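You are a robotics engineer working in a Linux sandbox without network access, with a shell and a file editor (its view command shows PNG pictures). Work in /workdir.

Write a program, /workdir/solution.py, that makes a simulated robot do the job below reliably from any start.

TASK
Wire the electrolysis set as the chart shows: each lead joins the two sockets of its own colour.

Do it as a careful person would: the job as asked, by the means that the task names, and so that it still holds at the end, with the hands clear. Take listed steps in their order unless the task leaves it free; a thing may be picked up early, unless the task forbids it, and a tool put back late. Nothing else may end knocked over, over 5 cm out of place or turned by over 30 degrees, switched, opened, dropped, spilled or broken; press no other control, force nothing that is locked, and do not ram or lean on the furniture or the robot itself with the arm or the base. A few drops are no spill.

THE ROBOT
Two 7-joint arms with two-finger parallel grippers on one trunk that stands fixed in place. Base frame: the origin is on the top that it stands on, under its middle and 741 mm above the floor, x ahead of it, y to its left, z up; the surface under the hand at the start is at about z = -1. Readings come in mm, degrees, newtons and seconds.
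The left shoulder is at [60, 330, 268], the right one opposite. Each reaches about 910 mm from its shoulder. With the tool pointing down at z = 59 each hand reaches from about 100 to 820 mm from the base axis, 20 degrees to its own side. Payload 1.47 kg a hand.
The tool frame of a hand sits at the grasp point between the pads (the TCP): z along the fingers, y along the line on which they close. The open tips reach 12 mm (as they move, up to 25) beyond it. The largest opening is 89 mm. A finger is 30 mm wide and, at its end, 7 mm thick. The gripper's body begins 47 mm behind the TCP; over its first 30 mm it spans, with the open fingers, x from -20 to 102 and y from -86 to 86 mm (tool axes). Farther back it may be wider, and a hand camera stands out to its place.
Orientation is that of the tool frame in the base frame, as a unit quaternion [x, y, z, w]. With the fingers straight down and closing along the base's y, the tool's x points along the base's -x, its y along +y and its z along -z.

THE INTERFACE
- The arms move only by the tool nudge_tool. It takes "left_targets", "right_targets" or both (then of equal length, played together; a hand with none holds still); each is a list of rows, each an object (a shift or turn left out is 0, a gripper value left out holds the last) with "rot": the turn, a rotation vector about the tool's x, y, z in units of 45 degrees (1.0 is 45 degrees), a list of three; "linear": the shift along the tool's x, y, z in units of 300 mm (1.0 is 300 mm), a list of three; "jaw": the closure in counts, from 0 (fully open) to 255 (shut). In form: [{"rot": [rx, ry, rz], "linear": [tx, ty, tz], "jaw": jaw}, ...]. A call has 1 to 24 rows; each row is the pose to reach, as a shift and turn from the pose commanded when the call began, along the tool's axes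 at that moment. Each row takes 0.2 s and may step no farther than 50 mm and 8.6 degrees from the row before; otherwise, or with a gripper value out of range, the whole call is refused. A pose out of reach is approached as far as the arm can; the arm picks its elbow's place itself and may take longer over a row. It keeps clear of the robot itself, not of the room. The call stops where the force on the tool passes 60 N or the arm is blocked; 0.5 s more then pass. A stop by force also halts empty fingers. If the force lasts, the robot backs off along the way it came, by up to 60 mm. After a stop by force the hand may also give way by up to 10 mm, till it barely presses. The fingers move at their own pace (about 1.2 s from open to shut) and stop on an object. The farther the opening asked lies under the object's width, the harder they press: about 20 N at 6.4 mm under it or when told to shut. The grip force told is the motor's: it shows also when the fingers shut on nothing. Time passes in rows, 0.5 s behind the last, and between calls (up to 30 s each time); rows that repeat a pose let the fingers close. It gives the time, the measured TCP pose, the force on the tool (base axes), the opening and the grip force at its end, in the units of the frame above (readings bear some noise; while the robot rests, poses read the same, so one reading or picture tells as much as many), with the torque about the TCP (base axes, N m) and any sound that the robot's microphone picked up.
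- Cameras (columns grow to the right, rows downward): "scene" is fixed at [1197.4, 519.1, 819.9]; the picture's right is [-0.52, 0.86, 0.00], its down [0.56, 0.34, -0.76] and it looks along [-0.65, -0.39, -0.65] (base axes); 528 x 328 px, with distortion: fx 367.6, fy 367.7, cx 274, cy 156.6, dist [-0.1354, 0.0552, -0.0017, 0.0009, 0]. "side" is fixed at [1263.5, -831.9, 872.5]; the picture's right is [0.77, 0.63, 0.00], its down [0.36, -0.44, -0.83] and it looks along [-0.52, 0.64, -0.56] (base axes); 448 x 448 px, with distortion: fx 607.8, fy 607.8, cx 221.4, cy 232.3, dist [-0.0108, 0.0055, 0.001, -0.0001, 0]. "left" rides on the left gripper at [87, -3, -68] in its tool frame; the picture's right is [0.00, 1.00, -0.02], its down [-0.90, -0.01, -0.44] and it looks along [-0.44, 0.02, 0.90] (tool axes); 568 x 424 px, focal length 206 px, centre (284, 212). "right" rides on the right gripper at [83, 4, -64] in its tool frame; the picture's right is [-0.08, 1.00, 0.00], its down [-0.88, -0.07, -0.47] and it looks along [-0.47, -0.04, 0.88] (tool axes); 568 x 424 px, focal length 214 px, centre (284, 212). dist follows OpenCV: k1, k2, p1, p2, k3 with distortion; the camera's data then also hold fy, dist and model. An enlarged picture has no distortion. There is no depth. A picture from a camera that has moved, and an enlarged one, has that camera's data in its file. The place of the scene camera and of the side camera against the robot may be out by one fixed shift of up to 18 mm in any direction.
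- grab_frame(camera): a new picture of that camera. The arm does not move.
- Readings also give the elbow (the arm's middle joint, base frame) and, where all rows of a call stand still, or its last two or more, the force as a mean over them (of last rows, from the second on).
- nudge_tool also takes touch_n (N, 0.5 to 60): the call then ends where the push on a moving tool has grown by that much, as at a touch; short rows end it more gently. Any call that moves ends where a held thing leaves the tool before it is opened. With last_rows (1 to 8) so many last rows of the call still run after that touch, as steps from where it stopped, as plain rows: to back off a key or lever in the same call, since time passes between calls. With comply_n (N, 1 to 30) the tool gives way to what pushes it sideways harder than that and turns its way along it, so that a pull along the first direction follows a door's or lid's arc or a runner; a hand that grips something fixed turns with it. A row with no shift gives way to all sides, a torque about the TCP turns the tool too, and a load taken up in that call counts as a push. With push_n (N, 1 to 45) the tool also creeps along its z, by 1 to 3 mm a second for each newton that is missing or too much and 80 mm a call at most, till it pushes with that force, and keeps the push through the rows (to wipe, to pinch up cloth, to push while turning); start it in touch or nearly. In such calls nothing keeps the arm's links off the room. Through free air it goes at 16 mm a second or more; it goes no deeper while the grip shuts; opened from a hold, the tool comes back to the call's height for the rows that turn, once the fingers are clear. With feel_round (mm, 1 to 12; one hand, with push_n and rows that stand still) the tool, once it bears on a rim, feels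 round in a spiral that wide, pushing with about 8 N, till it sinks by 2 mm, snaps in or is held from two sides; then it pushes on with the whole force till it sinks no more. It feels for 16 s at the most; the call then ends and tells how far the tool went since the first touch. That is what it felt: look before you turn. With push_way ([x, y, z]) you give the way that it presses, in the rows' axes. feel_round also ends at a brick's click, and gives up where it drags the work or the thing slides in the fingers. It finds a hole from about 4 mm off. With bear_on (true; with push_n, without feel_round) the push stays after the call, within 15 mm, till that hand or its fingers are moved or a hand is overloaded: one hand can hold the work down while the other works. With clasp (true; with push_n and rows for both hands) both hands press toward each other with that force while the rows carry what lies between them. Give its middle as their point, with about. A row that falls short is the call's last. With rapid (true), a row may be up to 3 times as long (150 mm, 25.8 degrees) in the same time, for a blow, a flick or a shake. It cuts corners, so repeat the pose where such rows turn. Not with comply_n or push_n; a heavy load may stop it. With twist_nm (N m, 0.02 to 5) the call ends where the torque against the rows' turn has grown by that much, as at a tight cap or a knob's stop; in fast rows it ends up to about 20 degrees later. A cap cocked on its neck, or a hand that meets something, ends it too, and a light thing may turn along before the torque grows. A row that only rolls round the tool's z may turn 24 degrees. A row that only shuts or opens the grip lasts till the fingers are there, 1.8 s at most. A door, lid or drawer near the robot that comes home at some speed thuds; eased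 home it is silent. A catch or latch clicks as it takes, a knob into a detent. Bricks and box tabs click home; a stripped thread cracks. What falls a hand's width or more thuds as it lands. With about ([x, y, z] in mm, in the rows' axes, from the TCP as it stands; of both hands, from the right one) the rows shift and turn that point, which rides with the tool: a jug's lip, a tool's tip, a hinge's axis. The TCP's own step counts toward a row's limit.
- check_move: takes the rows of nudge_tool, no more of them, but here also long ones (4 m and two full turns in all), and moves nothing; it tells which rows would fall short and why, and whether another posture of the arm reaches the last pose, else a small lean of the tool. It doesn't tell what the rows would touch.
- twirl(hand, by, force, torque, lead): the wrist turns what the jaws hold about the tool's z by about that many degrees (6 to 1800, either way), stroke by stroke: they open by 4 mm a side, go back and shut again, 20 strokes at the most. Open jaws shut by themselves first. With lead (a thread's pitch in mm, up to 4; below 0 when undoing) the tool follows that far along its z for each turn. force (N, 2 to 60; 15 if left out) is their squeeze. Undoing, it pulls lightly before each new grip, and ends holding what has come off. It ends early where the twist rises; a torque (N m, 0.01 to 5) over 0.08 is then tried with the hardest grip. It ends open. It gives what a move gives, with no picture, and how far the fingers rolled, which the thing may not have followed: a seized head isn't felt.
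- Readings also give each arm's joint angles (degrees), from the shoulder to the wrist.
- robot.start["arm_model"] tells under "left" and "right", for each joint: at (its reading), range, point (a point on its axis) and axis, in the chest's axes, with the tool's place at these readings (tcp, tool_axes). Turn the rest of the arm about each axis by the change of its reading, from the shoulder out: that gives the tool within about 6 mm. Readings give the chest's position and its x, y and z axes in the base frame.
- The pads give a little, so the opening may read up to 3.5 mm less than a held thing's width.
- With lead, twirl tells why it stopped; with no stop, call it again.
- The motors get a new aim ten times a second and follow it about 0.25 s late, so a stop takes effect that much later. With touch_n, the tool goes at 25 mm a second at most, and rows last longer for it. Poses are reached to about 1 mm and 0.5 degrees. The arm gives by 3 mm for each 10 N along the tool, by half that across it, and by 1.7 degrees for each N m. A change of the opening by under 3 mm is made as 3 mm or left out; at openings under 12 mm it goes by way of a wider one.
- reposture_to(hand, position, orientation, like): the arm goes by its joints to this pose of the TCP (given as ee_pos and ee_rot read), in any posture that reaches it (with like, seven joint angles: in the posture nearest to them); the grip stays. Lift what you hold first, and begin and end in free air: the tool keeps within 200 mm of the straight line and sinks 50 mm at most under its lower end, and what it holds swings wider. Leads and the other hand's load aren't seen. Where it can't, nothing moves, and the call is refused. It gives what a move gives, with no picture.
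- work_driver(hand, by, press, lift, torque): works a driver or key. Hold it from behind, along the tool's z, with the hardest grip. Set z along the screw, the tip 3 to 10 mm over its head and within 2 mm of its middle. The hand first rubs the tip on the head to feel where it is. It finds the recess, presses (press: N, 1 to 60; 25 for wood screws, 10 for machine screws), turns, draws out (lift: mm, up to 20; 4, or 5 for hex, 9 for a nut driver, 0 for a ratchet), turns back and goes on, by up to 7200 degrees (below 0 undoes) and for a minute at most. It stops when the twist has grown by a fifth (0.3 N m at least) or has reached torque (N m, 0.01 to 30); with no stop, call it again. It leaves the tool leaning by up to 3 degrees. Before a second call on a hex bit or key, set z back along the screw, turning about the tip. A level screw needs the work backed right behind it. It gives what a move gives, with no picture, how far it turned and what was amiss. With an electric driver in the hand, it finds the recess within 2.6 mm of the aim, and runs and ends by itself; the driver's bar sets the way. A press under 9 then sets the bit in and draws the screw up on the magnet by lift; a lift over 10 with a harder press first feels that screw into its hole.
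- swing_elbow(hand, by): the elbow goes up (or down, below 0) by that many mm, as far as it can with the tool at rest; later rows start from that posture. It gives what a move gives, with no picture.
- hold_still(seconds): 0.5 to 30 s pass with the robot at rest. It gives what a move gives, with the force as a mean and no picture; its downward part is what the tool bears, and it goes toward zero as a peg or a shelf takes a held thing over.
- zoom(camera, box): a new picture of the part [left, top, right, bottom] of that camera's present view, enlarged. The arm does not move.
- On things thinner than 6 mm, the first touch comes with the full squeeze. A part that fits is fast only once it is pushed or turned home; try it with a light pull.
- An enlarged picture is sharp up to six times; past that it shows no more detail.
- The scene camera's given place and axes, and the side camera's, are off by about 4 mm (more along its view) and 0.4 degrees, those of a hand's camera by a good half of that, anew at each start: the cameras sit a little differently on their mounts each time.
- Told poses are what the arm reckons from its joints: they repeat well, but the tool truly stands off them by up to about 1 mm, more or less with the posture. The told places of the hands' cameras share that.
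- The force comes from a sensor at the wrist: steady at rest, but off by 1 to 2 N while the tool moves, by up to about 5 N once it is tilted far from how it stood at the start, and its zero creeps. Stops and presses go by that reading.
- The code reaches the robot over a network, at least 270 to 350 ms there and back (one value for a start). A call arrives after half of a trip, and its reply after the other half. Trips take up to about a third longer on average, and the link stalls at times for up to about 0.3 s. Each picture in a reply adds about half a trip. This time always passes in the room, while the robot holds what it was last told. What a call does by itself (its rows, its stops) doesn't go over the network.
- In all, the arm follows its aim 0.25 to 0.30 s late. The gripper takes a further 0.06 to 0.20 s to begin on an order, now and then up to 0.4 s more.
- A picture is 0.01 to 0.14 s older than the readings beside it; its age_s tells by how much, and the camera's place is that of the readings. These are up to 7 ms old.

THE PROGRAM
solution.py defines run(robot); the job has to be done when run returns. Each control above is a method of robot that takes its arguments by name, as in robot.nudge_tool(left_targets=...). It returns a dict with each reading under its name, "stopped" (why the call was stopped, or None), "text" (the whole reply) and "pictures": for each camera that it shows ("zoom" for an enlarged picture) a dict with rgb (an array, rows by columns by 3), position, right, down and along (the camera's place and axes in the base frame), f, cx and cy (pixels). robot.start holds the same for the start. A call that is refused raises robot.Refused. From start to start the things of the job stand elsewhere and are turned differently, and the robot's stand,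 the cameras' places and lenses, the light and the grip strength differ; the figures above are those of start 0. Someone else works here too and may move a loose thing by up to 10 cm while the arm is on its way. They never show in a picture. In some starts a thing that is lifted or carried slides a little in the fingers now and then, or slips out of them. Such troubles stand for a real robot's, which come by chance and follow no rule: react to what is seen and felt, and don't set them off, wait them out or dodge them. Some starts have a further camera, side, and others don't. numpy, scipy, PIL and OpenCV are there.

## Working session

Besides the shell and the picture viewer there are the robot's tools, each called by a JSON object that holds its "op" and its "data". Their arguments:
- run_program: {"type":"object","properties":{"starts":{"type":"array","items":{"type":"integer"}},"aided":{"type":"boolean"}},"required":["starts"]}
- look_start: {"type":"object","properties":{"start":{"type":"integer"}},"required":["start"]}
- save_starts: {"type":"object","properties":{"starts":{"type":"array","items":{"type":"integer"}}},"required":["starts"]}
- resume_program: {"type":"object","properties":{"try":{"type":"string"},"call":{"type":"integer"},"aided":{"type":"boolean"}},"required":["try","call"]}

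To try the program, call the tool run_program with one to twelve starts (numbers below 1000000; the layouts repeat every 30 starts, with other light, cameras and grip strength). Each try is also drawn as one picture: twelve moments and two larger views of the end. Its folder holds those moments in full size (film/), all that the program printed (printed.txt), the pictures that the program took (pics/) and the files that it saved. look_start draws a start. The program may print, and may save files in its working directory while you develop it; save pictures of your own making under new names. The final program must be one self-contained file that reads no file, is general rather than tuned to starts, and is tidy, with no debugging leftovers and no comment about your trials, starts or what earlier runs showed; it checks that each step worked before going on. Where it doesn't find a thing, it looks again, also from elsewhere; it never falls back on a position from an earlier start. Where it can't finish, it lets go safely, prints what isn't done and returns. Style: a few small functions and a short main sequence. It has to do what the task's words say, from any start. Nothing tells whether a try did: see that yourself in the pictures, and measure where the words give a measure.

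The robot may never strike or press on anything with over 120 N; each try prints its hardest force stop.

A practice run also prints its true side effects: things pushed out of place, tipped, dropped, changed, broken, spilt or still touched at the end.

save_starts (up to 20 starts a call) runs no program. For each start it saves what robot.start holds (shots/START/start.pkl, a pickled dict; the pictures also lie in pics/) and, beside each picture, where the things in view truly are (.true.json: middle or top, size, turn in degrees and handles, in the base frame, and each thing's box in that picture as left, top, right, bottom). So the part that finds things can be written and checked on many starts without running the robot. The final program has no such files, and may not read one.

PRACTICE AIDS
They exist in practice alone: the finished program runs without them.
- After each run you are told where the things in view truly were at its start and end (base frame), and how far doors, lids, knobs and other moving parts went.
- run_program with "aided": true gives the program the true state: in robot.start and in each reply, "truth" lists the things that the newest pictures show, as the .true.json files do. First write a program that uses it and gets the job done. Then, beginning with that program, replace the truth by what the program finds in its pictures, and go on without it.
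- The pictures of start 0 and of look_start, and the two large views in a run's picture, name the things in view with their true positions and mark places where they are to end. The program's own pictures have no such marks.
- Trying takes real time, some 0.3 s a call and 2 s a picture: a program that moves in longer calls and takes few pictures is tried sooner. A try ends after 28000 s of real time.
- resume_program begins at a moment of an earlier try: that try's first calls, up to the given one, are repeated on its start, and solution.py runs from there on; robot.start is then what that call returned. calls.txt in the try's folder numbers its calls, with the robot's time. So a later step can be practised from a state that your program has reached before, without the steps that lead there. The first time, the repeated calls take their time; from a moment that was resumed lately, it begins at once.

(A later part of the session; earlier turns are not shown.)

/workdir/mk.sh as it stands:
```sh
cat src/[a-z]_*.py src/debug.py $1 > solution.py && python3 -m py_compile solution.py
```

```bash
cd /workdir && sed -n 800,1175p solution.py; cat src/debug.py
```

```text
    finally:
        holder.move(shifted(holder.pose, 12 * heading(holder.aim[3])), step=8)
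        bench.withdraw([holder])
        near = 0.7 * hand.aim[:3] + 0.3 * plug.place
        lay_down(bench, hand, bench.free_spot([hand], near, 25, slack(bench, colour)), hand.aim[3])


def side_views(hand, viewer):
    """Pictures of the held plug at three heights, in its hand's tool frame."""
    views = []
    for lift in (0, 12, 12):
        if lift:
            hand.move(shifted(hand.aim, lift * (UP + 0.4 * heading(hand.aim[3]))))
        views.append(viewer.look(hand.pose[:3] + axes(hand.pose).apply([-15, 0, 15]), 6).in_tool_frame(hand.pose))
        views[-1].eye -= finger_shift(views[-1], hand.width)
    return views


def tip_off(hand, rest):
    """Points the pin down, draws it out from under a cable that hangs on it and comes back over that."""
    out = heading(rest[3])
    tipped = pose(rest[:3] + 25 * out + 24 * UP, rest[3], -55)
    way_back = shifted(rest, 35 * out + 50 * UP), shifted(rest, 40 * UP), rest
    if not hand.move(tipped, shifted(tipped, 30 * out + 15 * UP), step=4, touch_n=3):
        hand.move(rest, step=10)
        raise Trouble("a cable was caught in the fingers")
    hand.go(*way_back)


def inspect(hand, viewer, colour, plug):
    """The held plug's tip in the tool frame and the tool's pitch that makes it level, seen by the other hand."""
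    rest, aside = hand.aim.copy(), np.array([0, viewer.side, 0])
    spot = rest[:3] + 190 * heading(rest[3] + 90 * viewer.side) + 10 * UP
    while not viewer.reaches(spot + 45 * aside) and apart(spot, rest[:3]) < 400:
        spot += 10 * heading(rest[3] + 90 * viewer.side)
    station = pose(spot, rest[3] + 90 * viewer.side, 20)
    viewer.go(shifted(station, 50 * aside + 90 * UP), station, width=70)
    score, shoulder, pitch, covered = fit_held_plug(side_views(hand, viewer), colour)
    if covered > 1.5 and score > 2.4:
        tip_off(hand, rest)
        score, shoulder, pitch, covered = fit_held_plug(side_views(hand, viewer), colour)
    lean = np.clip(-pitch, max(-11, 1.7 * (shoulder[0] + 16)), 13)
    firm = -30 < shoulder[0] < -17.8 and shoulder[2] + 0.3 * pitch < 22.7
    if score < 2.4 or covered > 1.5 or abs(pitch + lean) > 1.5 or not firm:
        plug.tilt = np.clip(plug.tilt + 0.8 * pitch, -14, 8) if score > 2.4 else 0
        raise Trouble(f"the {colour} plug sat badly in the fingers")
    return shoulder - PIN[colour] * heading(pitch)[[0, 2, 1]], lean


def back_up(bench, hand, socket):
    """Sets the shut fingers against the back of the socket's device, so that it cannot slide."""
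    on_unit, out = 2 <= bench.sockets.index(socket) <= 5, heading(socket.yaw)
    depth = DEVICE_DEPTH * socket.radius / DISC_RADIUS
    station = pose(socket.at(-depth - 21, -6 * hand.side, 14 if on_unit else 5), socket.yaw - 90 * hand.side, -35)
    station[:3] -= axes(station).apply([0, 0, FINGER_END])
    turning = pose(socket.at(20, 250 * hand.side, 190), station[3] + 30 * hand.side)
    hand.go(shifted(hand.aim, [0, 50 * hand.side, 90]), turning, shifted(station, 140 * UP + 25 * out),
            shifted(station, 35 * UP), width=0)
    if not hand.move(station, step=5, touch_n=4):
        if hand.pose[2] > station[2] + 10:
            raise Trouble("there was no room behind a device")
    if hand.move(shifted(hand.aim, 16 * out), step=1, touch_n=1.8):
        raise Trouble("a device was not in its place")


def line_up(hand, socket, tip, pitch, offset):
    """Brings the pin before the hole; gives the pose in which its tip is at the hole's mouth."""
    mouth, out = pose(socket.at(0, *offset), socket.yaw, pitch), heading(socket.yaw)
    mouth[:3] -= axes(mouth).apply(tip)
    hand.go(shifted(mouth, 12 * out), step=15)
    if hand.width < 11.5:
        raise Trouble("a lead slipped out of the fingers")
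    view = hand.look(socket.at(15), 3)
    hole, clarity = spot_hole(view, socket.place, socket.yaw)
    moved = (at_height(view.eye, hole, socket.place[2]) - socket.place) * (clarity > 0.17)
    socket.place, mouth = socket.place + moved, shifted(mouth, moved)
    hand.move(hand.aim + 0.8 * (shifted(mouth, out) - hand.pose), step=5)
    return mouth


def push(hand, holder, socket, mouth, entered=False):
    """Pushes in short steps till the plug snaps in or will not go on; gives the depth that it got to.

    The arms give under load, so the holder's aim is advanced to keep it in its place."""
    out, stand, rest = heading(socket.yaw), holder.pose.copy(), hand.force
    for _ in range(40):
        force, off, given = hand.force - rest, mouth - hand.pose, stand - holder.pose
        depth = (off - given)[:3] @ out
        entered, tipping = entered or depth > ENTERED[socket.colour], abs(off[2]) > 4.5
        if hand.snapped or tipping or force @ out > (44 if entered else 11) or depth > PIN[socket.colour] + 2.5:
            break
        aside = 0.6 * off[:3] if force @ out < 1 else 0.15 * force
        goal = shifted(hand.aim, np.clip(aside - aside @ out * out, -1, 1) - (4 if entered else 2.5) * out)
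        goal[2] += 0.5 * min(0, off[2] + 1)
        goal[3:] += 0.7 * off[3:]
        counter = {holder: [holder.aim + 0.85 * given]} if force @ out < 26 else {}
        if not travel({hand: [goal, goal], **counter}, step=2.2):
            break
        holder.read(hand.reply)
    back = (stand - holder.pose)[:3] @ out * out
    travel({h: [shifted(h.pose, back)] for h in (hand, holder)}, step=6)
    return depth


def enter(hand, holder, socket, tip, pitch):
    """Pushes the pin in till it snaps or holds against a light pull, trying round the aim if it meets the rim."""
    out = heading(socket.yaw)
    for offset in ((0, 0), (0, -1.4), (0, 1.4), (1.3, 0), (-1.3, 0)):
        mouth = line_up(hand, socket, tip, pitch, offset)
        depth = push(hand, holder, socket, mouth)
        if hand.snapped or not hand.move(shifted(hand.aim, (depth + 5) * out), step=1.5, touch_n=2.5):
            if depth <= ENTERED[socket.colour]:
                push(hand, holder, socket, mouth, entered=True)
            return mouth
        if depth > ENTERED[socket.colour]:
            break
    raise Trouble(f"the {socket.colour} plug did not find its hole")


def grip_anew(hand, mouth, depth):
    """Slides the fingers along a plug that sticks in its socket, to this depth past the mouth pose."""
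    out = heading(mouth[3])
    goal = shifted(hand.aim, ((mouth - hand.pose)[:3] @ out - depth) * out + (mouth[2] - hand.aim[2]) * UP)
    hand.grip(20)
    hand.move(goal, step=5, touch_n=5)
    hand.grip(0)


def press_home(hand, holder, socket, mouth):
    """Pushes on a plug that jammed or slid in the fingers before it was home: from behind, and with a new grip."""
    for back in (27, 9, 27):
        if not hand.snapped:
            grip_anew(hand, mouth, PIN[socket.colour] - back)
            start = shifted(hand.pose, (PIN[socket.colour] - 9) * heading(socket.yaw))
            if hand.width > 5:
                push(hand, holder, socket, start, entered=True)


def pull_out(hand, socket, mouth):
    """Takes a plug that will not go home by its body again and pulls lightly; True if it came out."""
    grip_anew(hand, mouth, PIN[socket.colour] - 7)
    return hand.move(shifted(hand.aim, 40 * heading(socket.yaw)), step=3, touch_n=4) and hand.width > 11.5


def plug_in(bench, hand, socket, plug):
    holder = bench.other(hand)
    waiting = pose(socket.at(100, 0, 45), socket.yaw, 10)
    if hand.pose[2] > hand.table + FINGER_END + 3.7 + 0.2 * max(0, -plug.tilt):
        grip_deeper(bench, hand, socket.colour)
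    if bench.pair(socket.colour, True):
        carry(bench, hand, shifted(waiting, 30 * UP))
        hand.go(waiting, step=15)
    else:
        fly_over(bench, hand, socket, waiting, plug.curl)
    try:
        tip, pitch = inspect(hand, holder, socket.colour, plug)
        back_up(bench, holder, socket)
        hand.snapped = False
        mouth = enter(hand, holder, socket, tip, pitch)
        press_home(hand, holder, socket, mouth)
        if not hand.snapped and pull_out(hand, socket, mouth):
            raise Trouble(f"the {socket.colour} plug did not go home")
        socket.wired, socket.home = True, hand.snapped
        let_go(hand, 22)
    finally:
        travel({hand: [waiting], holder: [shifted(holder.aim, -5 * heading(socket.yaw))]}, step=25)
        if not socket.wired:
            bench.withdraw([holder])


def slack(bench, colour, length=300):
    """The places before the board to which a lead can be taken, held this far from its wired end."""
    allowed = (bench.clearance(bench.points, np.inf) > 95) & (bench.inside > 35)
    for socket in bench.pair(colour, True):
        allowed &= apart(bench.points, socket.at(45)) < length - 45
    return allowed


def cable_run(bench, colour, lead, plugs):
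    """For each cell, about how much cable lies between it and the lead's other end than the one that is wanted."""
    if plugs:
        return 260 - 1.3 * apart(bench.points, plugs[0].place - 50 * heading(plugs[0].direction))
    for socket in bench.pair(colour, True):
        way = 45 + way_along(ndimage.maximum_filter(lead, 7) > 0.4, apart(bench.points, socket.at(30)) < 20)
        return np.clip(way, apart(bench.points, socket.place), 260)
    return 260 - np.minimum(bench.inside, bench.clearance(bench.points)) / 2


def cable_grasp(bench, colour, lead, plugs):
    """A free stretch of cable near a lead's loose plug: its place, direction and distance from the wired end."""
    cable = (ndimage.gaussian_filter(lead, 1) > 0.35) & (bench.clearance(bench.points) > 60) & (bench.inside > 0)
    parts = ndimage.label(cable, np.ones((3, 3)))[0]
    sizes = np.bincount(parts.ravel(), (cable & (bench.inside > 20)).ravel())
    cable &= (sizes[parts] >= 0.3 * sizes.max()) & np.any([hand.reaches(bench.points) for hand in bench.hands], 0)
    for plug in plugs:
        cable &= apart(bench.points, plug.place) > 42
    if not cable.any():
        raise Trouble(f"the {colour} lead was not found")
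    others = (bench.room == 0) & (ndimage.maximum_filter(lead, 5) < 0.3)
    merit = -ndimage.uniform_filter(800.0 * (bench.room == 0) + 2000 * others, int(40 / CELL))
    way = cable_run(bench, colour, lead, plugs)
    best = np.where(cable, merit + 2 * way, -np.inf).argmax()
    place = bench.points.reshape(-1, 3)[best]
    near = bench.points[cable & (apart(bench.points, place) < 18)]
    direction = np.linalg.svd(near - near.mean(0))[2][0]
    return place, np.degrees(np.arctan(direction[1] / (direction[0] + 1e-9))), way.flat[best]


def pinch_cable(bench, hand, colour, place, yaw):
    hover(bench, hand, place, yaw, 26)
    leads, points = look_down(hand, place)
    place = points.reshape(-1, 3)[np.argmax(ndimage.gaussian_filter(leads[colour], 3) - apart(points, place) / 35)]
    touch_down(hand, place, yaw)
    hand.grip(0)
    if hand.width < 1:
        let_go(hand, 34)
        raise Trouble(f"the {colour} cable could not be gripped")


def draw_out(bench, colour, lead, plugs):
    """Draws a lead into the open by its cable, where no plug of it can be taken. A hanging end is hoisted first."""
    place, yaw, length = cable_grasp(bench, colour, lead, plugs)
    anchors, way = [socket.at(80) for socket in bench.pair(colour, True)], apart(bench.points, place)
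    hand = min(bench.hands, key=lambda h: (not h.reaches(place), apart(np.mean([place, *anchors], 0), h.shoulder)))
    hanging = not plugs and bench.inside.flat[bench.cell(place)] < 90
    merit = (np.minimum(way, 200) + 2 * bench.inside) / 100 if hanging else way > 80
    spot = bench.free_spot([hand], place, 75, slack(bench, colour, length - 15) * merit)
    pinch_cable(bench, hand, colour, place, yaw)
    if hanging:
        sideways = 75 * np.sign(spot[1] - place[1])
        hand.move(pose([*anchors, spot][0] + (length - 70) * UP, sideways), step=22, touch_n=3)
    lay_down(bench, hand, spot, hand.aim[3])


def unwinding(bench, hand, plug, socket):
    """The turn that a plug needs first, where the wrist's own way round would wind a new loop into its cable.

    A loop that is already closed is left alone, since turning may pull it tight."""
    span = sum(socket.place[1] - wired.place[1] for wired in bench.pair(socket.colour, True))
    yaw = plug.direction - 180 * np.sign(span)
    winds = abs(span) > 150 and abs(yaw) < 330 and abs(wrist_yaw(hand, plug.place, yaw) - yaw) > 8
    return -0.8 * yaw if winds and not bench.laid else 0


def serves(bench, hand, socket):
    """Whether this hand can push a plug into the socket while the other one holds the device."""
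    return (bench.sockets.index(socket) - 3) * hand.side > -2 and hand.reaches(socket.at(143, -25 * hand.side))


def choose(bench, plugs, sockets):
    """The best (plug, hand, socket), or None. The far plug should fall toward its socket and clear of wired leads."""
    def cost(option):
        plug, hand, socket = option
        way = apart(plug.place, socket.place) / 500 - (plug.place[1] + socket.place[1]) * hand.side / 1000
        onward = sum(np.sign(other.place[1] - socket.place[1]) for other in sockets)
        crowd = sum(max(0, 110 - apart(s.place, socket.at(0, 230 * onward))) for s in bench.sockets if s.wired) / 80
        return 3 * (not serves(bench, hand, socket)) + 5 * plug.clutter + way + crowd - 0.7 * onward * plug.curl

    options = [(plug, hand, socket) for plug, hand, socket in itertools.product(plugs, bench.hands, sockets)
               if hand.reaches(plug.place - [10, 0, 0]) and bench.clearance(plug.place) > 50]
    return min(options, key=cost, default=None)


def advance(bench, colour, missed):
    """One step of work on a lead: a plug goes into a socket, or to where the right hand for that reaches it."""
    lead, plugs = loose_lead(bench, colour)
    untried = [plug for plug in plugs if all(apart(plug.place, place) > 20 for place in missed)]
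    choice = choose(bench, untried, bench.pair(colour, False))
    if choice is None or len(missed) > 2:
        missed.clear()
        return draw_out(bench, colour, lead, plugs)
    plug, hand, socket = choice
    turn = unwinding(bench, hand, plug, socket)
    direct = serves(bench, hand, socket) and not turn
    if direct:
        bench.measure(hand, socket)
    missed.append(plug.place)
    pick(bench, hand, colour, plug, turn)
    bench.laid = None
    hands = [hand] if serves(bench, hand, socket) else bench.hands
    spot = bench.free_spot(hands, socket.at(130), 40, slack(bench, colour))
    try:
        if direct:
            plug_in(bench, hand, socket, plug)
        elif not bench.pair(colour, True):
            fly_over(bench, hand, socket, pose(spot + [-20, 100 * hand.side, 110], socket.yaw), hand.side)
            plug.tilt = 5
    finally:
        if 2 < hand.width < 17:
            bench.laid, plug.place = plug, spot
            lay_down(bench, hand, spot, np.clip(hand.aim[3] + turn, -125, 125) if turn else socket.yaw)
    missed.clear()


def attempt(step, *things):
    """Whether a step worked out."""
    try:
        return step(*things) in (None, True)
    except Trouble as trouble:
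        print("Setback:", trouble)
        return False


def get_ready(bench):
    """Calibrates the hands and finds the sockets, from other places if need be."""
    travel({hand: [pose([480, 300 * hand.side, 300], hand.aim[3])] for hand in bench.hands})
    for dx, dy in LOOKOUTS:
        if attempt(bench.survey, (dx, dy)) and attempt(bench.calibrate, np.array([600, 3 * dy, 0])):
            if any(attempt(bench.find_sockets, x) for x in (590, 630, 555)):
                return
    raise Trouble("the table or the sockets were not found")


def release(bench, colour):
    """Frees a lead that the board stands on, by its outer and its inner plug in turn."""
    for end, most in zip((max, min, max, min), (23, 28, 34, 40)):
        plugs = loose_lead(bench, colour)[1][:2]
        free = plugs and attempt(peel, bench, colour, end(plugs, key=lambda plug: plug.place[0]), most)
        bench.survey()
        attempt(bench.find_sockets, 590)
        if free:
            return


def wire(bench, colour):
    """Works on a lead till both its plugs are in; after a mishap the table is looked at from elsewhere."""
    missed, mishaps = [], 0
    for _ in range(STEPS):
        if not bench.pair(colour, False):
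            return
        worked = attempt(bench.survey, LOOKOUTS[mishaps % len(LOOKOUTS)]) and attempt(advance, bench, colour, missed)
        mishaps = 0 if worked else mishaps + 1
        if not all(socket.home for socket in bench.pair(colour, True)):
            attempt(review, bench)


def plugged(bench, socket):
    """From 0 to 1: how much of a plug's back end the survey's pictures show before this socket."""
    points = grid(socket.place, heading(socket.yaw), heading(socket.yaw + 90), np.arange(22, 34), np.arange(-40, 41))
    seen = [lead_map(view.sample(points), socket.colour, 0.8 * np.median(view.rgb)).mean(0) for view in bench.views]
    return ndimage.uniform_filter1d(seen, 4).max()


def review(bench):
    """Marks the sockets whose plugs none of several surveys shows. One that had snapped in needs a loose plug too."""
    doubted = [socket for socket in bench.sockets if socket.wired]
    for lookout in LOOKOUTS:
        bench.survey(lookout)
        doubted = [socket for socket in doubted if plugged(bench, socket) < 0.5]
        if not doubted:
            return
    for socket in doubted:
        loose = any(p.score > 0.7 and bench.clearance(p.place) > 50 for p in loose_lead(bench, socket.colour)[1])
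        socket.wired, socket.home = socket.home and not loose, False


def run(robot):
    bench = Bench(robot)
    try:
        get_ready(bench)
        for colour in PIN:
            if pinned(bench, colour):
                release(bench, colour)
        for _ in range(2):
            if not all(socket.wired for socket in bench.sockets):
                for colour in PIN:
                    wire(bench, colour)
                review(bench)
    except (Trouble, robot.Refused) as trouble:
        print("Stopped:", trouble)
        bench.withdraw(bench.hands)
    undone = [colour for colour in PIN if sum(socket.home for socket in bench.pair(colour, True)) < 2]
    print("Not plugged home at both ends: " + ", ".join(undone) if undone else "All four leads are plugged in.")

import pickle, builtins
np.set_printoptions(precision=1, suppress=True, linewidth=200)
DB = dict(views=[], truth=[], t=0)
def log(*a):
    with open('log.txt', 'a') as f: builtins.print('%5.0f' % DB['t'], *[round(float(v), 2) if isinstance(v, (float, np.floating)) else v for v in a], file=f)
_look, _arrive = Hand.look, Hand.arrive
def look(self, at, times):
    import sys
    v = _look(self, at, times); tag = sys._getframe(1).f_code.co_name
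    d = dict(tag=tag, hand=self.name, f=v.f, cx=v.centre[0], cy=v.centre[1], eye=v.eye.copy(), frame=v.frame.copy(), at=np.array(at), pose=self.pose.copy(), width=self.width, cast=self.cast, t=DB['t'],
             poses={h.name: h.pose.copy() for h in DB['hands']}, truth=DB['truth'], png=cv2.imencode('.png', (v.rgb * self.cast).round().astype(np.uint8))[1])
    with open('views.pkl', 'ab') as f: pickle.dump(d, f)
    DB['n'] = DB.get('n', -1) + 1
    log('view', DB['n'], tag, self.name)
    return v
def arrive(self, reply, aim):
    _arrive(self, reply, aim); DB['t'] = reply['time_s']; DB['truth'] = reply.get('truth', DB['truth'])
    text = reply['text']; st = reply['stopped'] or ''
    if 'heard' in text and 'snap' not in text: log('  >>', text[text.index('heard'):][:40])
    if st and ('changed' not in st or self.pose[2] > 52 and 1 < self.width < 20 and self.pose[0] > 520): log('  >>', self.name, self.pose.round(), ('left the tool' if 'left the tool' in st else 'touch' if 'changed' in st else st[20:90]))
    if f"{self.name} hand out of reach" in text: log('  >>', self.pose.round(), 'aim', aim.round(), text[text.index(f"{self.name} hand out of reach"):][:130].split('\n')[0])
_init = Hand.__init__
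def init(self, *a):
    _init(self, *a); DB.setdefault('hands', []).append(self)
Hand.look, Hand.arrive, Hand.__init__ = look, arrive, init
_read = Hand.read
def read(self, reply):
    _read(self, reply); self.q, self.el = np.array(reply[self.name + '_joint angles']), np.array(reply[self.name + '_elbow'])
    with open('joints.txt', 'a') as f: builtins.print(self.side, reply['time_s'], *self.pose.round(1), *self.q, *self.el, *self.force, self.width, file=f)
Hand.read = read
DB['snap'] = lambda hand: hand.robot.zoom(camera='scene', box=[120, 60, 400, 270])
```

```bash
cd /workdir && sh mk.sh && wc -l solution.py
```

```text
1236 solution.py
```

{"op": "run_program", "data": {"starts": [258]}}

```text
start 258: the simulator could not run this start; take another
```

{"op": "run_program", "data": {"starts": [288,318]}}

```text
start 288: the program ran to its end; ended at 927 s after 430 calls; force stops 0; side effects: none; picture: runs/054_start288/film.png
truly, at the start (base frame, mm): red lead middle [537.0, 172.0, -2.0]; red plug middle [580.0, 73.0, 2.0], turned -170.0 degrees; red plug middle [539.0, 66.0, 2.0], turned 8.0 degrees; yellow lead middle [757.0, -343.0, -13.0]; yellow plug middle [703.0, -442.0, 3.0], turned 139.0 degrees; yellow plug middle [678.0, -421.0, 2.0], turned 141.0 degrees; blue lead middle [616.0, -335.0, -1.0]; blue plug middle [605.0, -460.0, 2.0], turned 166.0 degrees; blue plug middle [520.0, -390.0, 2.0], turned -44.0 degrees; black lead middle [641.0, 239.0, -2.0]; black plug middle [608.0, 160.0, 2.0], turned 137.0 degrees; black plug middle [578.0, 141.0, 2.0], turned 176.0 degrees; hand electrode middle [375.0, 130.0, 43.0], turned 99.0 degrees; needle dock middle [358.0, 233.0, 66.0], turned 99.0 degrees; electrolysis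 unit middle [402.0, -30.0, 48.0], turned 99.0 degrees; wiring chart middle [191.0, -31.0, 124.0], turned 102.0 degrees
truly, at the end (base frame, mm): red lead middle [511.0, 137.0, 16.0]; red plug middle [453.0, 0.0, 38.0], turned 101.0 degrees; red plug middle [415.0, 242.0, 38.0], turned -84.0 degrees; yellow lead middle [564.0, -149.0, 24.0]; yellow plug middle [495.0, -285.0, 39.0], turned 97.0 degrees; yellow plug middle [453.0, -49.0, 38.0], turned 98.0 degrees; blue lead middle [535.0, 118.0, 28.0]; blue plug middle [446.0, 47.0, 38.0], turned -81.0 degrees; blue plug middle [432.0, 139.0, 38.0], turned -82.0 degrees; black lead middle [565.0, -130.0, 17.0]; black plug middle [468.0, -95.0, 38.0], turned 100.0 degrees; black plug middle [488.0, -180.0, 38.0], turned 105.0 degrees; foot switch middle [442.0, -294.0, 37.0], turned 99.0 degrees; battery block middle [426.0, -190.0, 37.0], turned 99.0 degrees; needle dock middle [354.0, 233.0, 66.0], turned 99.0 degrees; hand electrode middle [372.0, 129.0, 43.0], turned 99.0 degrees
All four leads are plugged in.

start 318: the program ran to its end; ended at 933 s after 451 calls; force stops 0; side effects: none; picture: runs/054_start318/film.png
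truly, at the start (base frame, mm): red lead middle [537.0, 172.0, -2.0]; red plug middle [580.0, 73.0, 2.0], turned -169.0 degrees; red plug middle [539.0, 66.0, 2.0], turned 8.0 degrees; yellow lead middle [759.0, -346.0, -14.0]; yellow plug middle [705.0, -444.0, 3.0], turned 138.0 degrees; yellow plug middle [679.0, -422.0, 2.0], turned 144.0 degrees; blue lead middle [616.0, -335.0, -1.0]; blue plug middle [605.0, -460.0, 2.0], turned 165.0 degrees; blue plug middle [520.0, -389.0, 2.0], turned -41.0 degrees; black lead middle [642.0, 241.0, -2.0]; black plug middle [609.0, 172.0, 2.0], turned 124.0 degrees; black plug middle [578.0, 141.0, 2.0], turned 174.0 degrees; hand electrode middle [375.0, 130.0, 43.0], turned 99.0 degrees; needle dock middle [358.0, 233.0, 66.0], turned 99.0 degrees; battery block middle [428.0, -190.0, 37.0], turned 99.0 degrees; electrolysis unit middle [402.0, -30.0, 48.0], turned 99.0 degrees
truly, at the end (base frame, mm): red lead middle [508.0, 138.0, 16.0]; red plug middle [448.0, 2.0, 38.0], turned 102.0 degrees; red plug middle [411.0, 242.0, 38.0], turned -83.0 degrees; yellow lead middle [560.0, -148.0, 25.0]; yellow plug middle [494.0, -286.0, 38.0], turned 99.0 degrees; yellow plug middle [447.0, -47.0, 38.0], turned 99.0 degrees; blue lead middle [535.0, 106.0, 18.0]; blue plug middle [441.0, 49.0, 38.0], turned 99.0 degrees; blue plug middle [429.0, 139.0, 38.0], turned 111.0 degrees; black lead middle [574.0, -119.0, 16.0]; black plug middle [486.0, -181.0, 38.0], turned 105.0 degrees; black plug middle [465.0, -93.0, 38.0], turned 135.0 degrees; foot switch middle [442.0, -294.0, 37.0], turned 99.0 degrees; battery block middle [424.0, -191.0, 37.0], turned 99.0 degrees; needle dock middle [351.0, 233.0, 66.0], turned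 99.0 degrees; hand electrode middle [369.0, 130.0, 43.0], turned 99.0 degrees
truly, parts that move: teal mailer left front ear turns from 90 (shut) to 0 (open) degrees: -0 at the start, -0 to -0 on the way, -0 at the end; teal mailer right front ear turns from 90 (shut) to 0 (open) degrees: -0 at the start, -0 to -0 on the way, -0 at the end; teal mailer front wall turns from 90 (shut) to 0 (open) degrees: -0 at the start, -0 to -0 on the way, -0 at the end
All four leads are plugged in.
```

```bash
cd /workdir && cp final_v16.py solution.py && cmp solution.py final_v16.py && echo restored; ls runs/052_start258/pics | head -20; ls runs/052_start258/pics | wc -l; grep -n ">>" runs/054_start288/log.txt runs/054_start318/log.txt | head -30; awk '{t=$2; if (NR>1 && t-p>9) print prev, "->", $0; p=t; prev=$0}' runs/052_start258/calls.txt | head -40
```

```text
restored
000_left.json
000_left.png
000_right.json
000_right.png
000_scene.json
000_scene.png
000_side.json
000_side.png
006_zoom.json
006_zoom.png
007_zoom.json
007_zoom.png
011_zoom.json
011_zoom.png
019_zoom.json
019_zoom.png
026_zoom.json
026_zoom.png
027_zoom.json
027_zoom.png
188
59 117.9 s nudge_tool -> 60 133.9 s nudge_tool
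107 225.8 s nudge_tool -> 108 237.4 s nudge_tool
145 305.0 s nudge_tool -> 146 320.9 s nudge_tool
225 471.3 s nudge_tool -> 226 487.3 s nudge_tool
250 537.2 s nudge_tool -> 251 553.1 s nudge_tool
336 717.2 s nudge_tool -> 337 734.0 s nudge_tool
```

View /workdir/runs/052_start258/film.png

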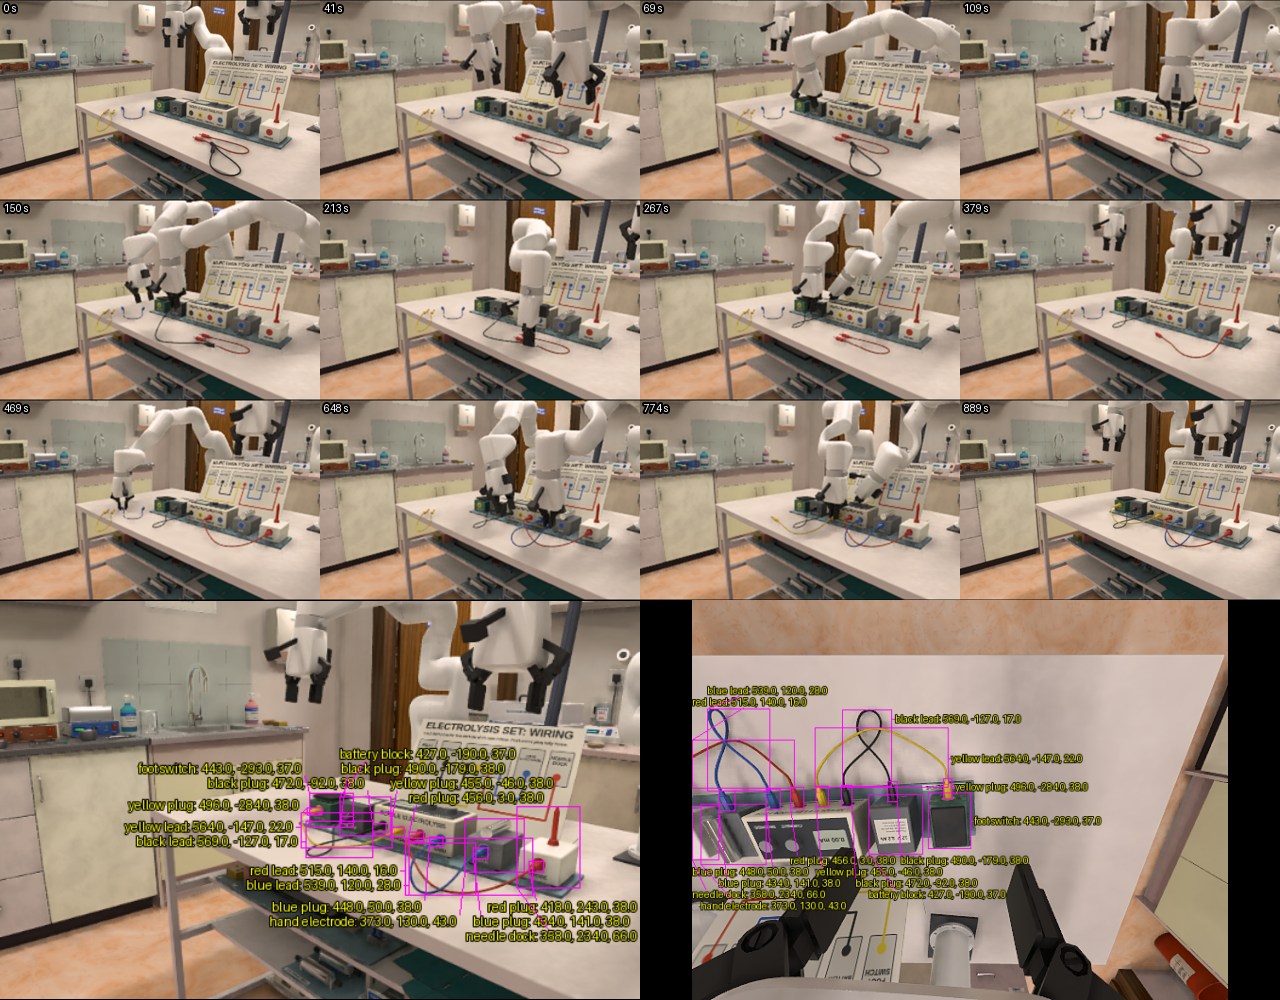

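```bash
cd /workdir && sed -n 88,122p runs/052_start258/calls.txt; cat > solution.py <<'EOF'
def run(robot):
    print(robot.start["stopped"])
    print({k: robot.start[k] for k in robot.start if any(w in k for w in ("ee_pos", "_force", "width"))})
EOF
```

```text
88 190.4 s nudge_tool
89 192.1 s reposture_to
90 192.4 s zoom
91 192.9 s zoom
92 196.3 s nudge_tool
93 196.7 s zoom
94 198.6 s nudge_tool
95 198.9 s zoom
96 201.1 s nudge_tool
97 204.8 s nudge_tool
98 205.2 s zoom
99 207.6 s nudge_tool
100 210.3 s nudge_tool
101 211.4 s nudge_tool
102 213.3 s nudge_tool
103 219.4 s nudge_tool
104 221.5 s nudge_tool
105 223.0 s nudge_tool
106 224.1 s nudge_tool
107 225.8 s nudge_tool
108 237.4 s nudge_tool
109 238.7 s nudge_tool
110 243.0 s nudge_tool
111 243.3 s zoom
112 244.6 s nudge_tool
113 244.9 s zoom
114 246.1 s nudge_tool
115 246.5 s zoom
116 252.7 s nudge_tool
117 255.7 s nudge_tool
118 258.2 s nudge_tool
119 261.3 s nudge_tool
120 263.4 s nudge_tool
121 263.8 s zoom
122 265.3 s nudge_tool
```

{"op": "resume_program", "data": {"try": "052_start258", "call": 39}}

```text
start 258: the program ran to its end; ended at 82 s after 0 calls; force stops 0; side effects: epil black lead b is still touched; epil black lead a is still touched; picture: runs/055_start258/film.png
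truly, at the start (base frame, mm): red lead middle [537.0, 172.0, -2.0]; red plug middle [580.0, 73.0, 2.0], turned -169.0 degrees; red plug middle [539.0, 66.0, 2.0], turned 8.0 degrees; yellow lead middle [758.0, -344.0, -14.0]; yellow plug middle [704.0, -443.0, 3.0], turned 140.0 degrees; yellow plug middle [679.0, -421.0, 2.0], turned 142.0 degrees; blue lead middle [616.0, -336.0, -1.0]; blue plug middle [605.0, -460.0, 2.0], turned 165.0 degrees; blue plug middle [519.0, -390.0, 2.0], turned -44.0 degrees; black lead middle [644.0, 239.0, -2.0]; black plug middle [609.0, 167.0, 2.0], turned 129.0 degrees; black plug middle [579.0, 141.0, 2.0], turned 173.0 degrees; foot switch middle [445.0, -294.0, 37.0], turned 99.0 degrees; battery block middle [428.0, -190.0, 37.0], turned 99.0 degrees; hand electrode middle [375.0, 130.0, 43.0], turned 99.0 degrees; needle dock middle [358.0, 233.0, 66.0], turned 99.0 degrees
truly, at the end (base frame, mm): red lead middle [537.0, 172.0, -2.0]; red plug middle [579.0, 73.0, 2.0], turned -168.0 degrees; red plug middle [539.0, 66.0, 2.0], turned 8.0 degrees; yellow lead middle [758.0, -344.0, -14.0]; yellow plug middle [704.0, -443.0, 3.0], turned 140.0 degrees; yellow plug middle [679.0, -421.0, 2.0], turned 142.0 degrees; blue lead middle [616.0, -336.0, -1.0]; blue plug middle [605.0, -460.0, 2.0], turned 165.0 degrees; blue plug middle [519.0, -390.0, 2.0], turned -44.0 degrees; black lead middle [644.0, 239.0, -2.0]; black plug middle [608.0, 167.0, 2.0], turned 138.0 degrees; black plug middle [579.0, 141.0, 2.0], turned 162.0 degrees; hand electrode middle [375.0, 130.0, 43.0], turned 99.0 degrees; needle dock middle [358.0, 233.0, 66.0], turned 99.0 degrees; electrolysis board middle [407.0, -29.0, -1.0], turned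 99.0 degrees; electrolysis unit middle [402.0, -30.0, 48.0], turned 99.0 degrees
None
{'left_ee_pos': [580.0, 143.1, 24.6], 'left_force': [0.8, -0.9, 1.9], 'left_grip_width': 16.0, 'left_grasp_force': 28.0, 'right_ee_pos': [536.4, -404.1, 308.6], 'right_force': [0.1, -0.2, -0.2], 'right_grip_width': 88.8, 'right_grasp_force': 0.1}
```

{"op": "resume_program", "data": {"try": "052_start258", "call": 43}}

```text
start 258: the program ran to its end; ended at 89 s after 0 calls; force stops 1, the hardest at 60 N; side effects: the hand isn't clear of epil black lead b; picture: runs/056_start258/film.png
truly, at the start (base frame, mm): red lead middle [537.0, 172.0, -2.0]; red plug middle [580.0, 73.0, 2.0], turned -169.0 degrees; red plug middle [539.0, 66.0, 2.0], turned 8.0 degrees; yellow lead middle [758.0, -344.0, -14.0]; yellow plug middle [704.0, -443.0, 3.0], turned 140.0 degrees; yellow plug middle [679.0, -421.0, 2.0], turned 142.0 degrees; blue lead middle [616.0, -336.0, -1.0]; blue plug middle [605.0, -460.0, 2.0], turned 165.0 degrees; blue plug middle [519.0, -390.0, 2.0], turned -44.0 degrees; black lead middle [644.0, 239.0, -2.0]; black plug middle [609.0, 167.0, 2.0], turned 129.0 degrees; black plug middle [579.0, 141.0, 2.0], turned 173.0 degrees; foot switch middle [445.0, -294.0, 37.0], turned 99.0 degrees; battery block middle [428.0, -190.0, 37.0], turned 99.0 degrees; hand electrode middle [375.0, 130.0, 43.0], turned 99.0 degrees; needle dock middle [358.0, 233.0, 66.0], turned 99.0 degrees
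truly, at the end (base frame, mm): red lead middle [533.0, 173.0, -2.0]; red plug middle [577.0, 75.0, 2.0], turned -168.0 degrees; red plug middle [539.0, 66.0, 2.0], turned 8.0 degrees; yellow lead middle [758.0, -344.0, -14.0]; yellow plug middle [704.0, -443.0, 3.0], turned 140.0 degrees; yellow plug middle [679.0, -421.0, 2.0], turned 142.0 degrees; blue lead middle [616.0, -336.0, -1.0]; blue plug middle [605.0, -460.0, 2.0], turned 165.0 degrees; blue plug middle [519.0, -390.0, 2.0], turned -44.0 degrees; black lead middle [643.0, 243.0, -2.0]; black plug middle [610.0, 165.0, 2.0], turned 135.0 degrees; black plug middle [575.0, 148.0, 2.0], turned -84.0 degrees; hand electrode middle [375.0, 130.0, 43.0], turned 99.0 degrees; needle dock middle [358.0, 233.0, 66.0], turned 99.0 degrees; electrolysis board middle [407.0, -29.0, -1.0], turned 99.0 degrees; electrolysis unit middle [402.0, -30.0, 48.0], turned 99.0 degrees
None
{'left_ee_pos': [582.3, 143.7, 32.3], 'left_force': [0.2, -0.1, -0.1], 'left_grip_width': 34.1, 'left_grasp_force': 0.0, 'right_ee_pos': [536.4, -404.2, 308.6], 'right_force': [-0.2, -0.1, -0.2], 'right_grip_width': 88.8, 'right_grasp_force': 0.1}
```

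```bash
cd /workdir && cp solution.py probe.py && cp final_v16.py solution.py && echo restored
```

```text
restored
```

```bash
cd /workdir && cp probe.py solution.py
```

```text
(no output)
```

{"op": "resume_program", "data": {"try": "052_start258", "call": 41}}

```text
start 258: the program ran to its end; ended at 85 s after 0 calls; force stops 0; side effects: the hand isn't clear of epil black lead b; picture: runs/057_start258/film.png
truly, at the start (base frame, mm): red lead middle [537.0, 172.0, -2.0]; red plug middle [580.0, 73.0, 2.0], turned -169.0 degrees; red plug middle [539.0, 66.0, 2.0], turned 8.0 degrees; yellow lead middle [758.0, -344.0, -14.0]; yellow plug middle [704.0, -443.0, 3.0], turned 140.0 degrees; yellow plug middle [679.0, -421.0, 2.0], turned 142.0 degrees; blue lead middle [616.0, -336.0, -1.0]; blue plug middle [605.0, -460.0, 2.0], turned 165.0 degrees; blue plug middle [519.0, -390.0, 2.0], turned -44.0 degrees; black lead middle [644.0, 239.0, -2.0]; black plug middle [609.0, 167.0, 2.0], turned 129.0 degrees; black plug middle [579.0, 141.0, 2.0], turned 173.0 degrees; foot switch middle [445.0, -294.0, 37.0], turned 99.0 degrees; battery block middle [428.0, -190.0, 37.0], turned 99.0 degrees; hand electrode middle [375.0, 130.0, 43.0], turned 99.0 degrees; needle dock middle [358.0, 233.0, 66.0], turned 99.0 degrees
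truly, at the end (base frame, mm): red lead middle [535.0, 173.0, -2.0]; red plug middle [578.0, 75.0, 2.0], turned -168.0 degrees; red plug middle [539.0, 66.0, 2.0], turned 8.0 degrees; yellow lead middle [758.0, -344.0, -14.0]; yellow plug middle [704.0, -443.0, 3.0], turned 140.0 degrees; yellow plug middle [679.0, -421.0, 2.0], turned 142.0 degrees; blue lead middle [616.0, -336.0, -1.0]; blue plug middle [605.0, -460.0, 2.0], turned 165.0 degrees; blue plug middle [519.0, -390.0, 2.0], turned -44.0 degrees; black lead middle [644.0, 240.0, -2.0]; black plug middle [608.0, 166.0, 2.0], turned 132.0 degrees; black plug middle [578.0, 143.0, 2.0], turned 164.0 degrees; hand electrode middle [375.0, 130.0, 43.0], turned 99.0 degrees; needle dock middle [358.0, 233.0, 66.0], turned 99.0 degrees; electrolysis board middle [407.0, -29.0, -1.0], turned 99.0 degrees; electrolysis unit middle [402.0, -30.0, 48.0], turned 99.0 degrees
None
{'left_ee_pos': [580.4, 144.0, 27.0], 'left_force': [0.1, 0.3, -0.1], 'left_grip_width': 21.6, 'left_grasp_force': 0.1, 'right_ee_pos': [536.5, -404.2, 308.8], 'right_force': [0.0, -0.1, -0.3], 'right_grip_width': 88.8, 'right_grasp_force': 0.1}
```

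{"op": "resume_program", "data": {"try": "052_start258", "call": 42}}

```text
start 258: the program ran to its end; ended at 87 s after 0 calls; force stops 1, the hardest at 60 N; side effects: epil black lead b is still touched; picture: runs/058_start258/film.png
truly, at the start (base frame, mm): red lead middle [537.0, 172.0, -2.0]; red plug middle [580.0, 73.0, 2.0], turned -169.0 degrees; red plug middle [539.0, 66.0, 2.0], turned 8.0 degrees; yellow lead middle [758.0, -344.0, -14.0]; yellow plug middle [704.0, -443.0, 3.0], turned 140.0 degrees; yellow plug middle [679.0, -421.0, 2.0], turned 142.0 degrees; blue lead middle [616.0, -336.0, -1.0]; blue plug middle [605.0, -460.0, 2.0], turned 165.0 degrees; blue plug middle [519.0, -390.0, 2.0], turned -44.0 degrees; black lead middle [644.0, 239.0, -2.0]; black plug middle [609.0, 167.0, 2.0], turned 129.0 degrees; black plug middle [579.0, 141.0, 2.0], turned 173.0 degrees; foot switch middle [445.0, -294.0, 37.0], turned 99.0 degrees; battery block middle [428.0, -190.0, 37.0], turned 99.0 degrees; hand electrode middle [375.0, 130.0, 43.0], turned 99.0 degrees; needle dock middle [358.0, 233.0, 66.0], turned 99.0 degrees
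truly, at the end (base frame, mm): red lead middle [535.0, 173.0, -2.0]; red plug middle [578.0, 75.0, 2.0], turned -170.0 degrees; red plug middle [539.0, 66.0, 2.0], turned 8.0 degrees; yellow lead middle [758.0, -344.0, -14.0]; yellow plug middle [704.0, -443.0, 3.0], turned 140.0 degrees; yellow plug middle [679.0, -421.0, 2.0], turned 142.0 degrees; blue lead middle [616.0, -336.0, -1.0]; blue plug middle [605.0, -460.0, 2.0], turned 165.0 degrees; blue plug middle [519.0, -390.0, 2.0], turned -44.0 degrees; black lead middle [643.0, 241.0, -2.0]; black plug middle [610.0, 165.0, 2.0], turned 135.0 degrees; black plug middle [577.0, 145.0, 2.0], turned 137.0 degrees; hand electrode middle [375.0, 130.0, 43.0], turned 99.0 degrees; needle dock middle [358.0, 233.0, 66.0], turned 99.0 degrees; electrolysis board middle [407.0, -29.0, -1.0], turned 99.0 degrees; electrolysis unit middle [402.0, -30.0, 48.0], turned 99.0 degrees
stopped in row 2 (left hand): the force on the tool passed its limit at 60 N (the readings are from after the stop); the commanded pose is now the measured one
{'left_ee_pos': [582.3, 143.8, 32.3], 'left_force': [0.7, 0.4, 4.5], 'left_grip_width': 0.0, 'left_grasp_force': 22.8, 'right_ee_pos': [536.4, -404.1, 308.6], 'right_force': [-0.2, -0.1, -0.3], 'right_grip_width': 88.8, 'right_grasp_force': 0.1}
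```

```bash
cd /workdir && cp final_v16.py solution.py && echo restored
```

```text
restored
```

```bash
cd /workdir && cmp solution.py final_v16.py && echo same
```

```text
same
```

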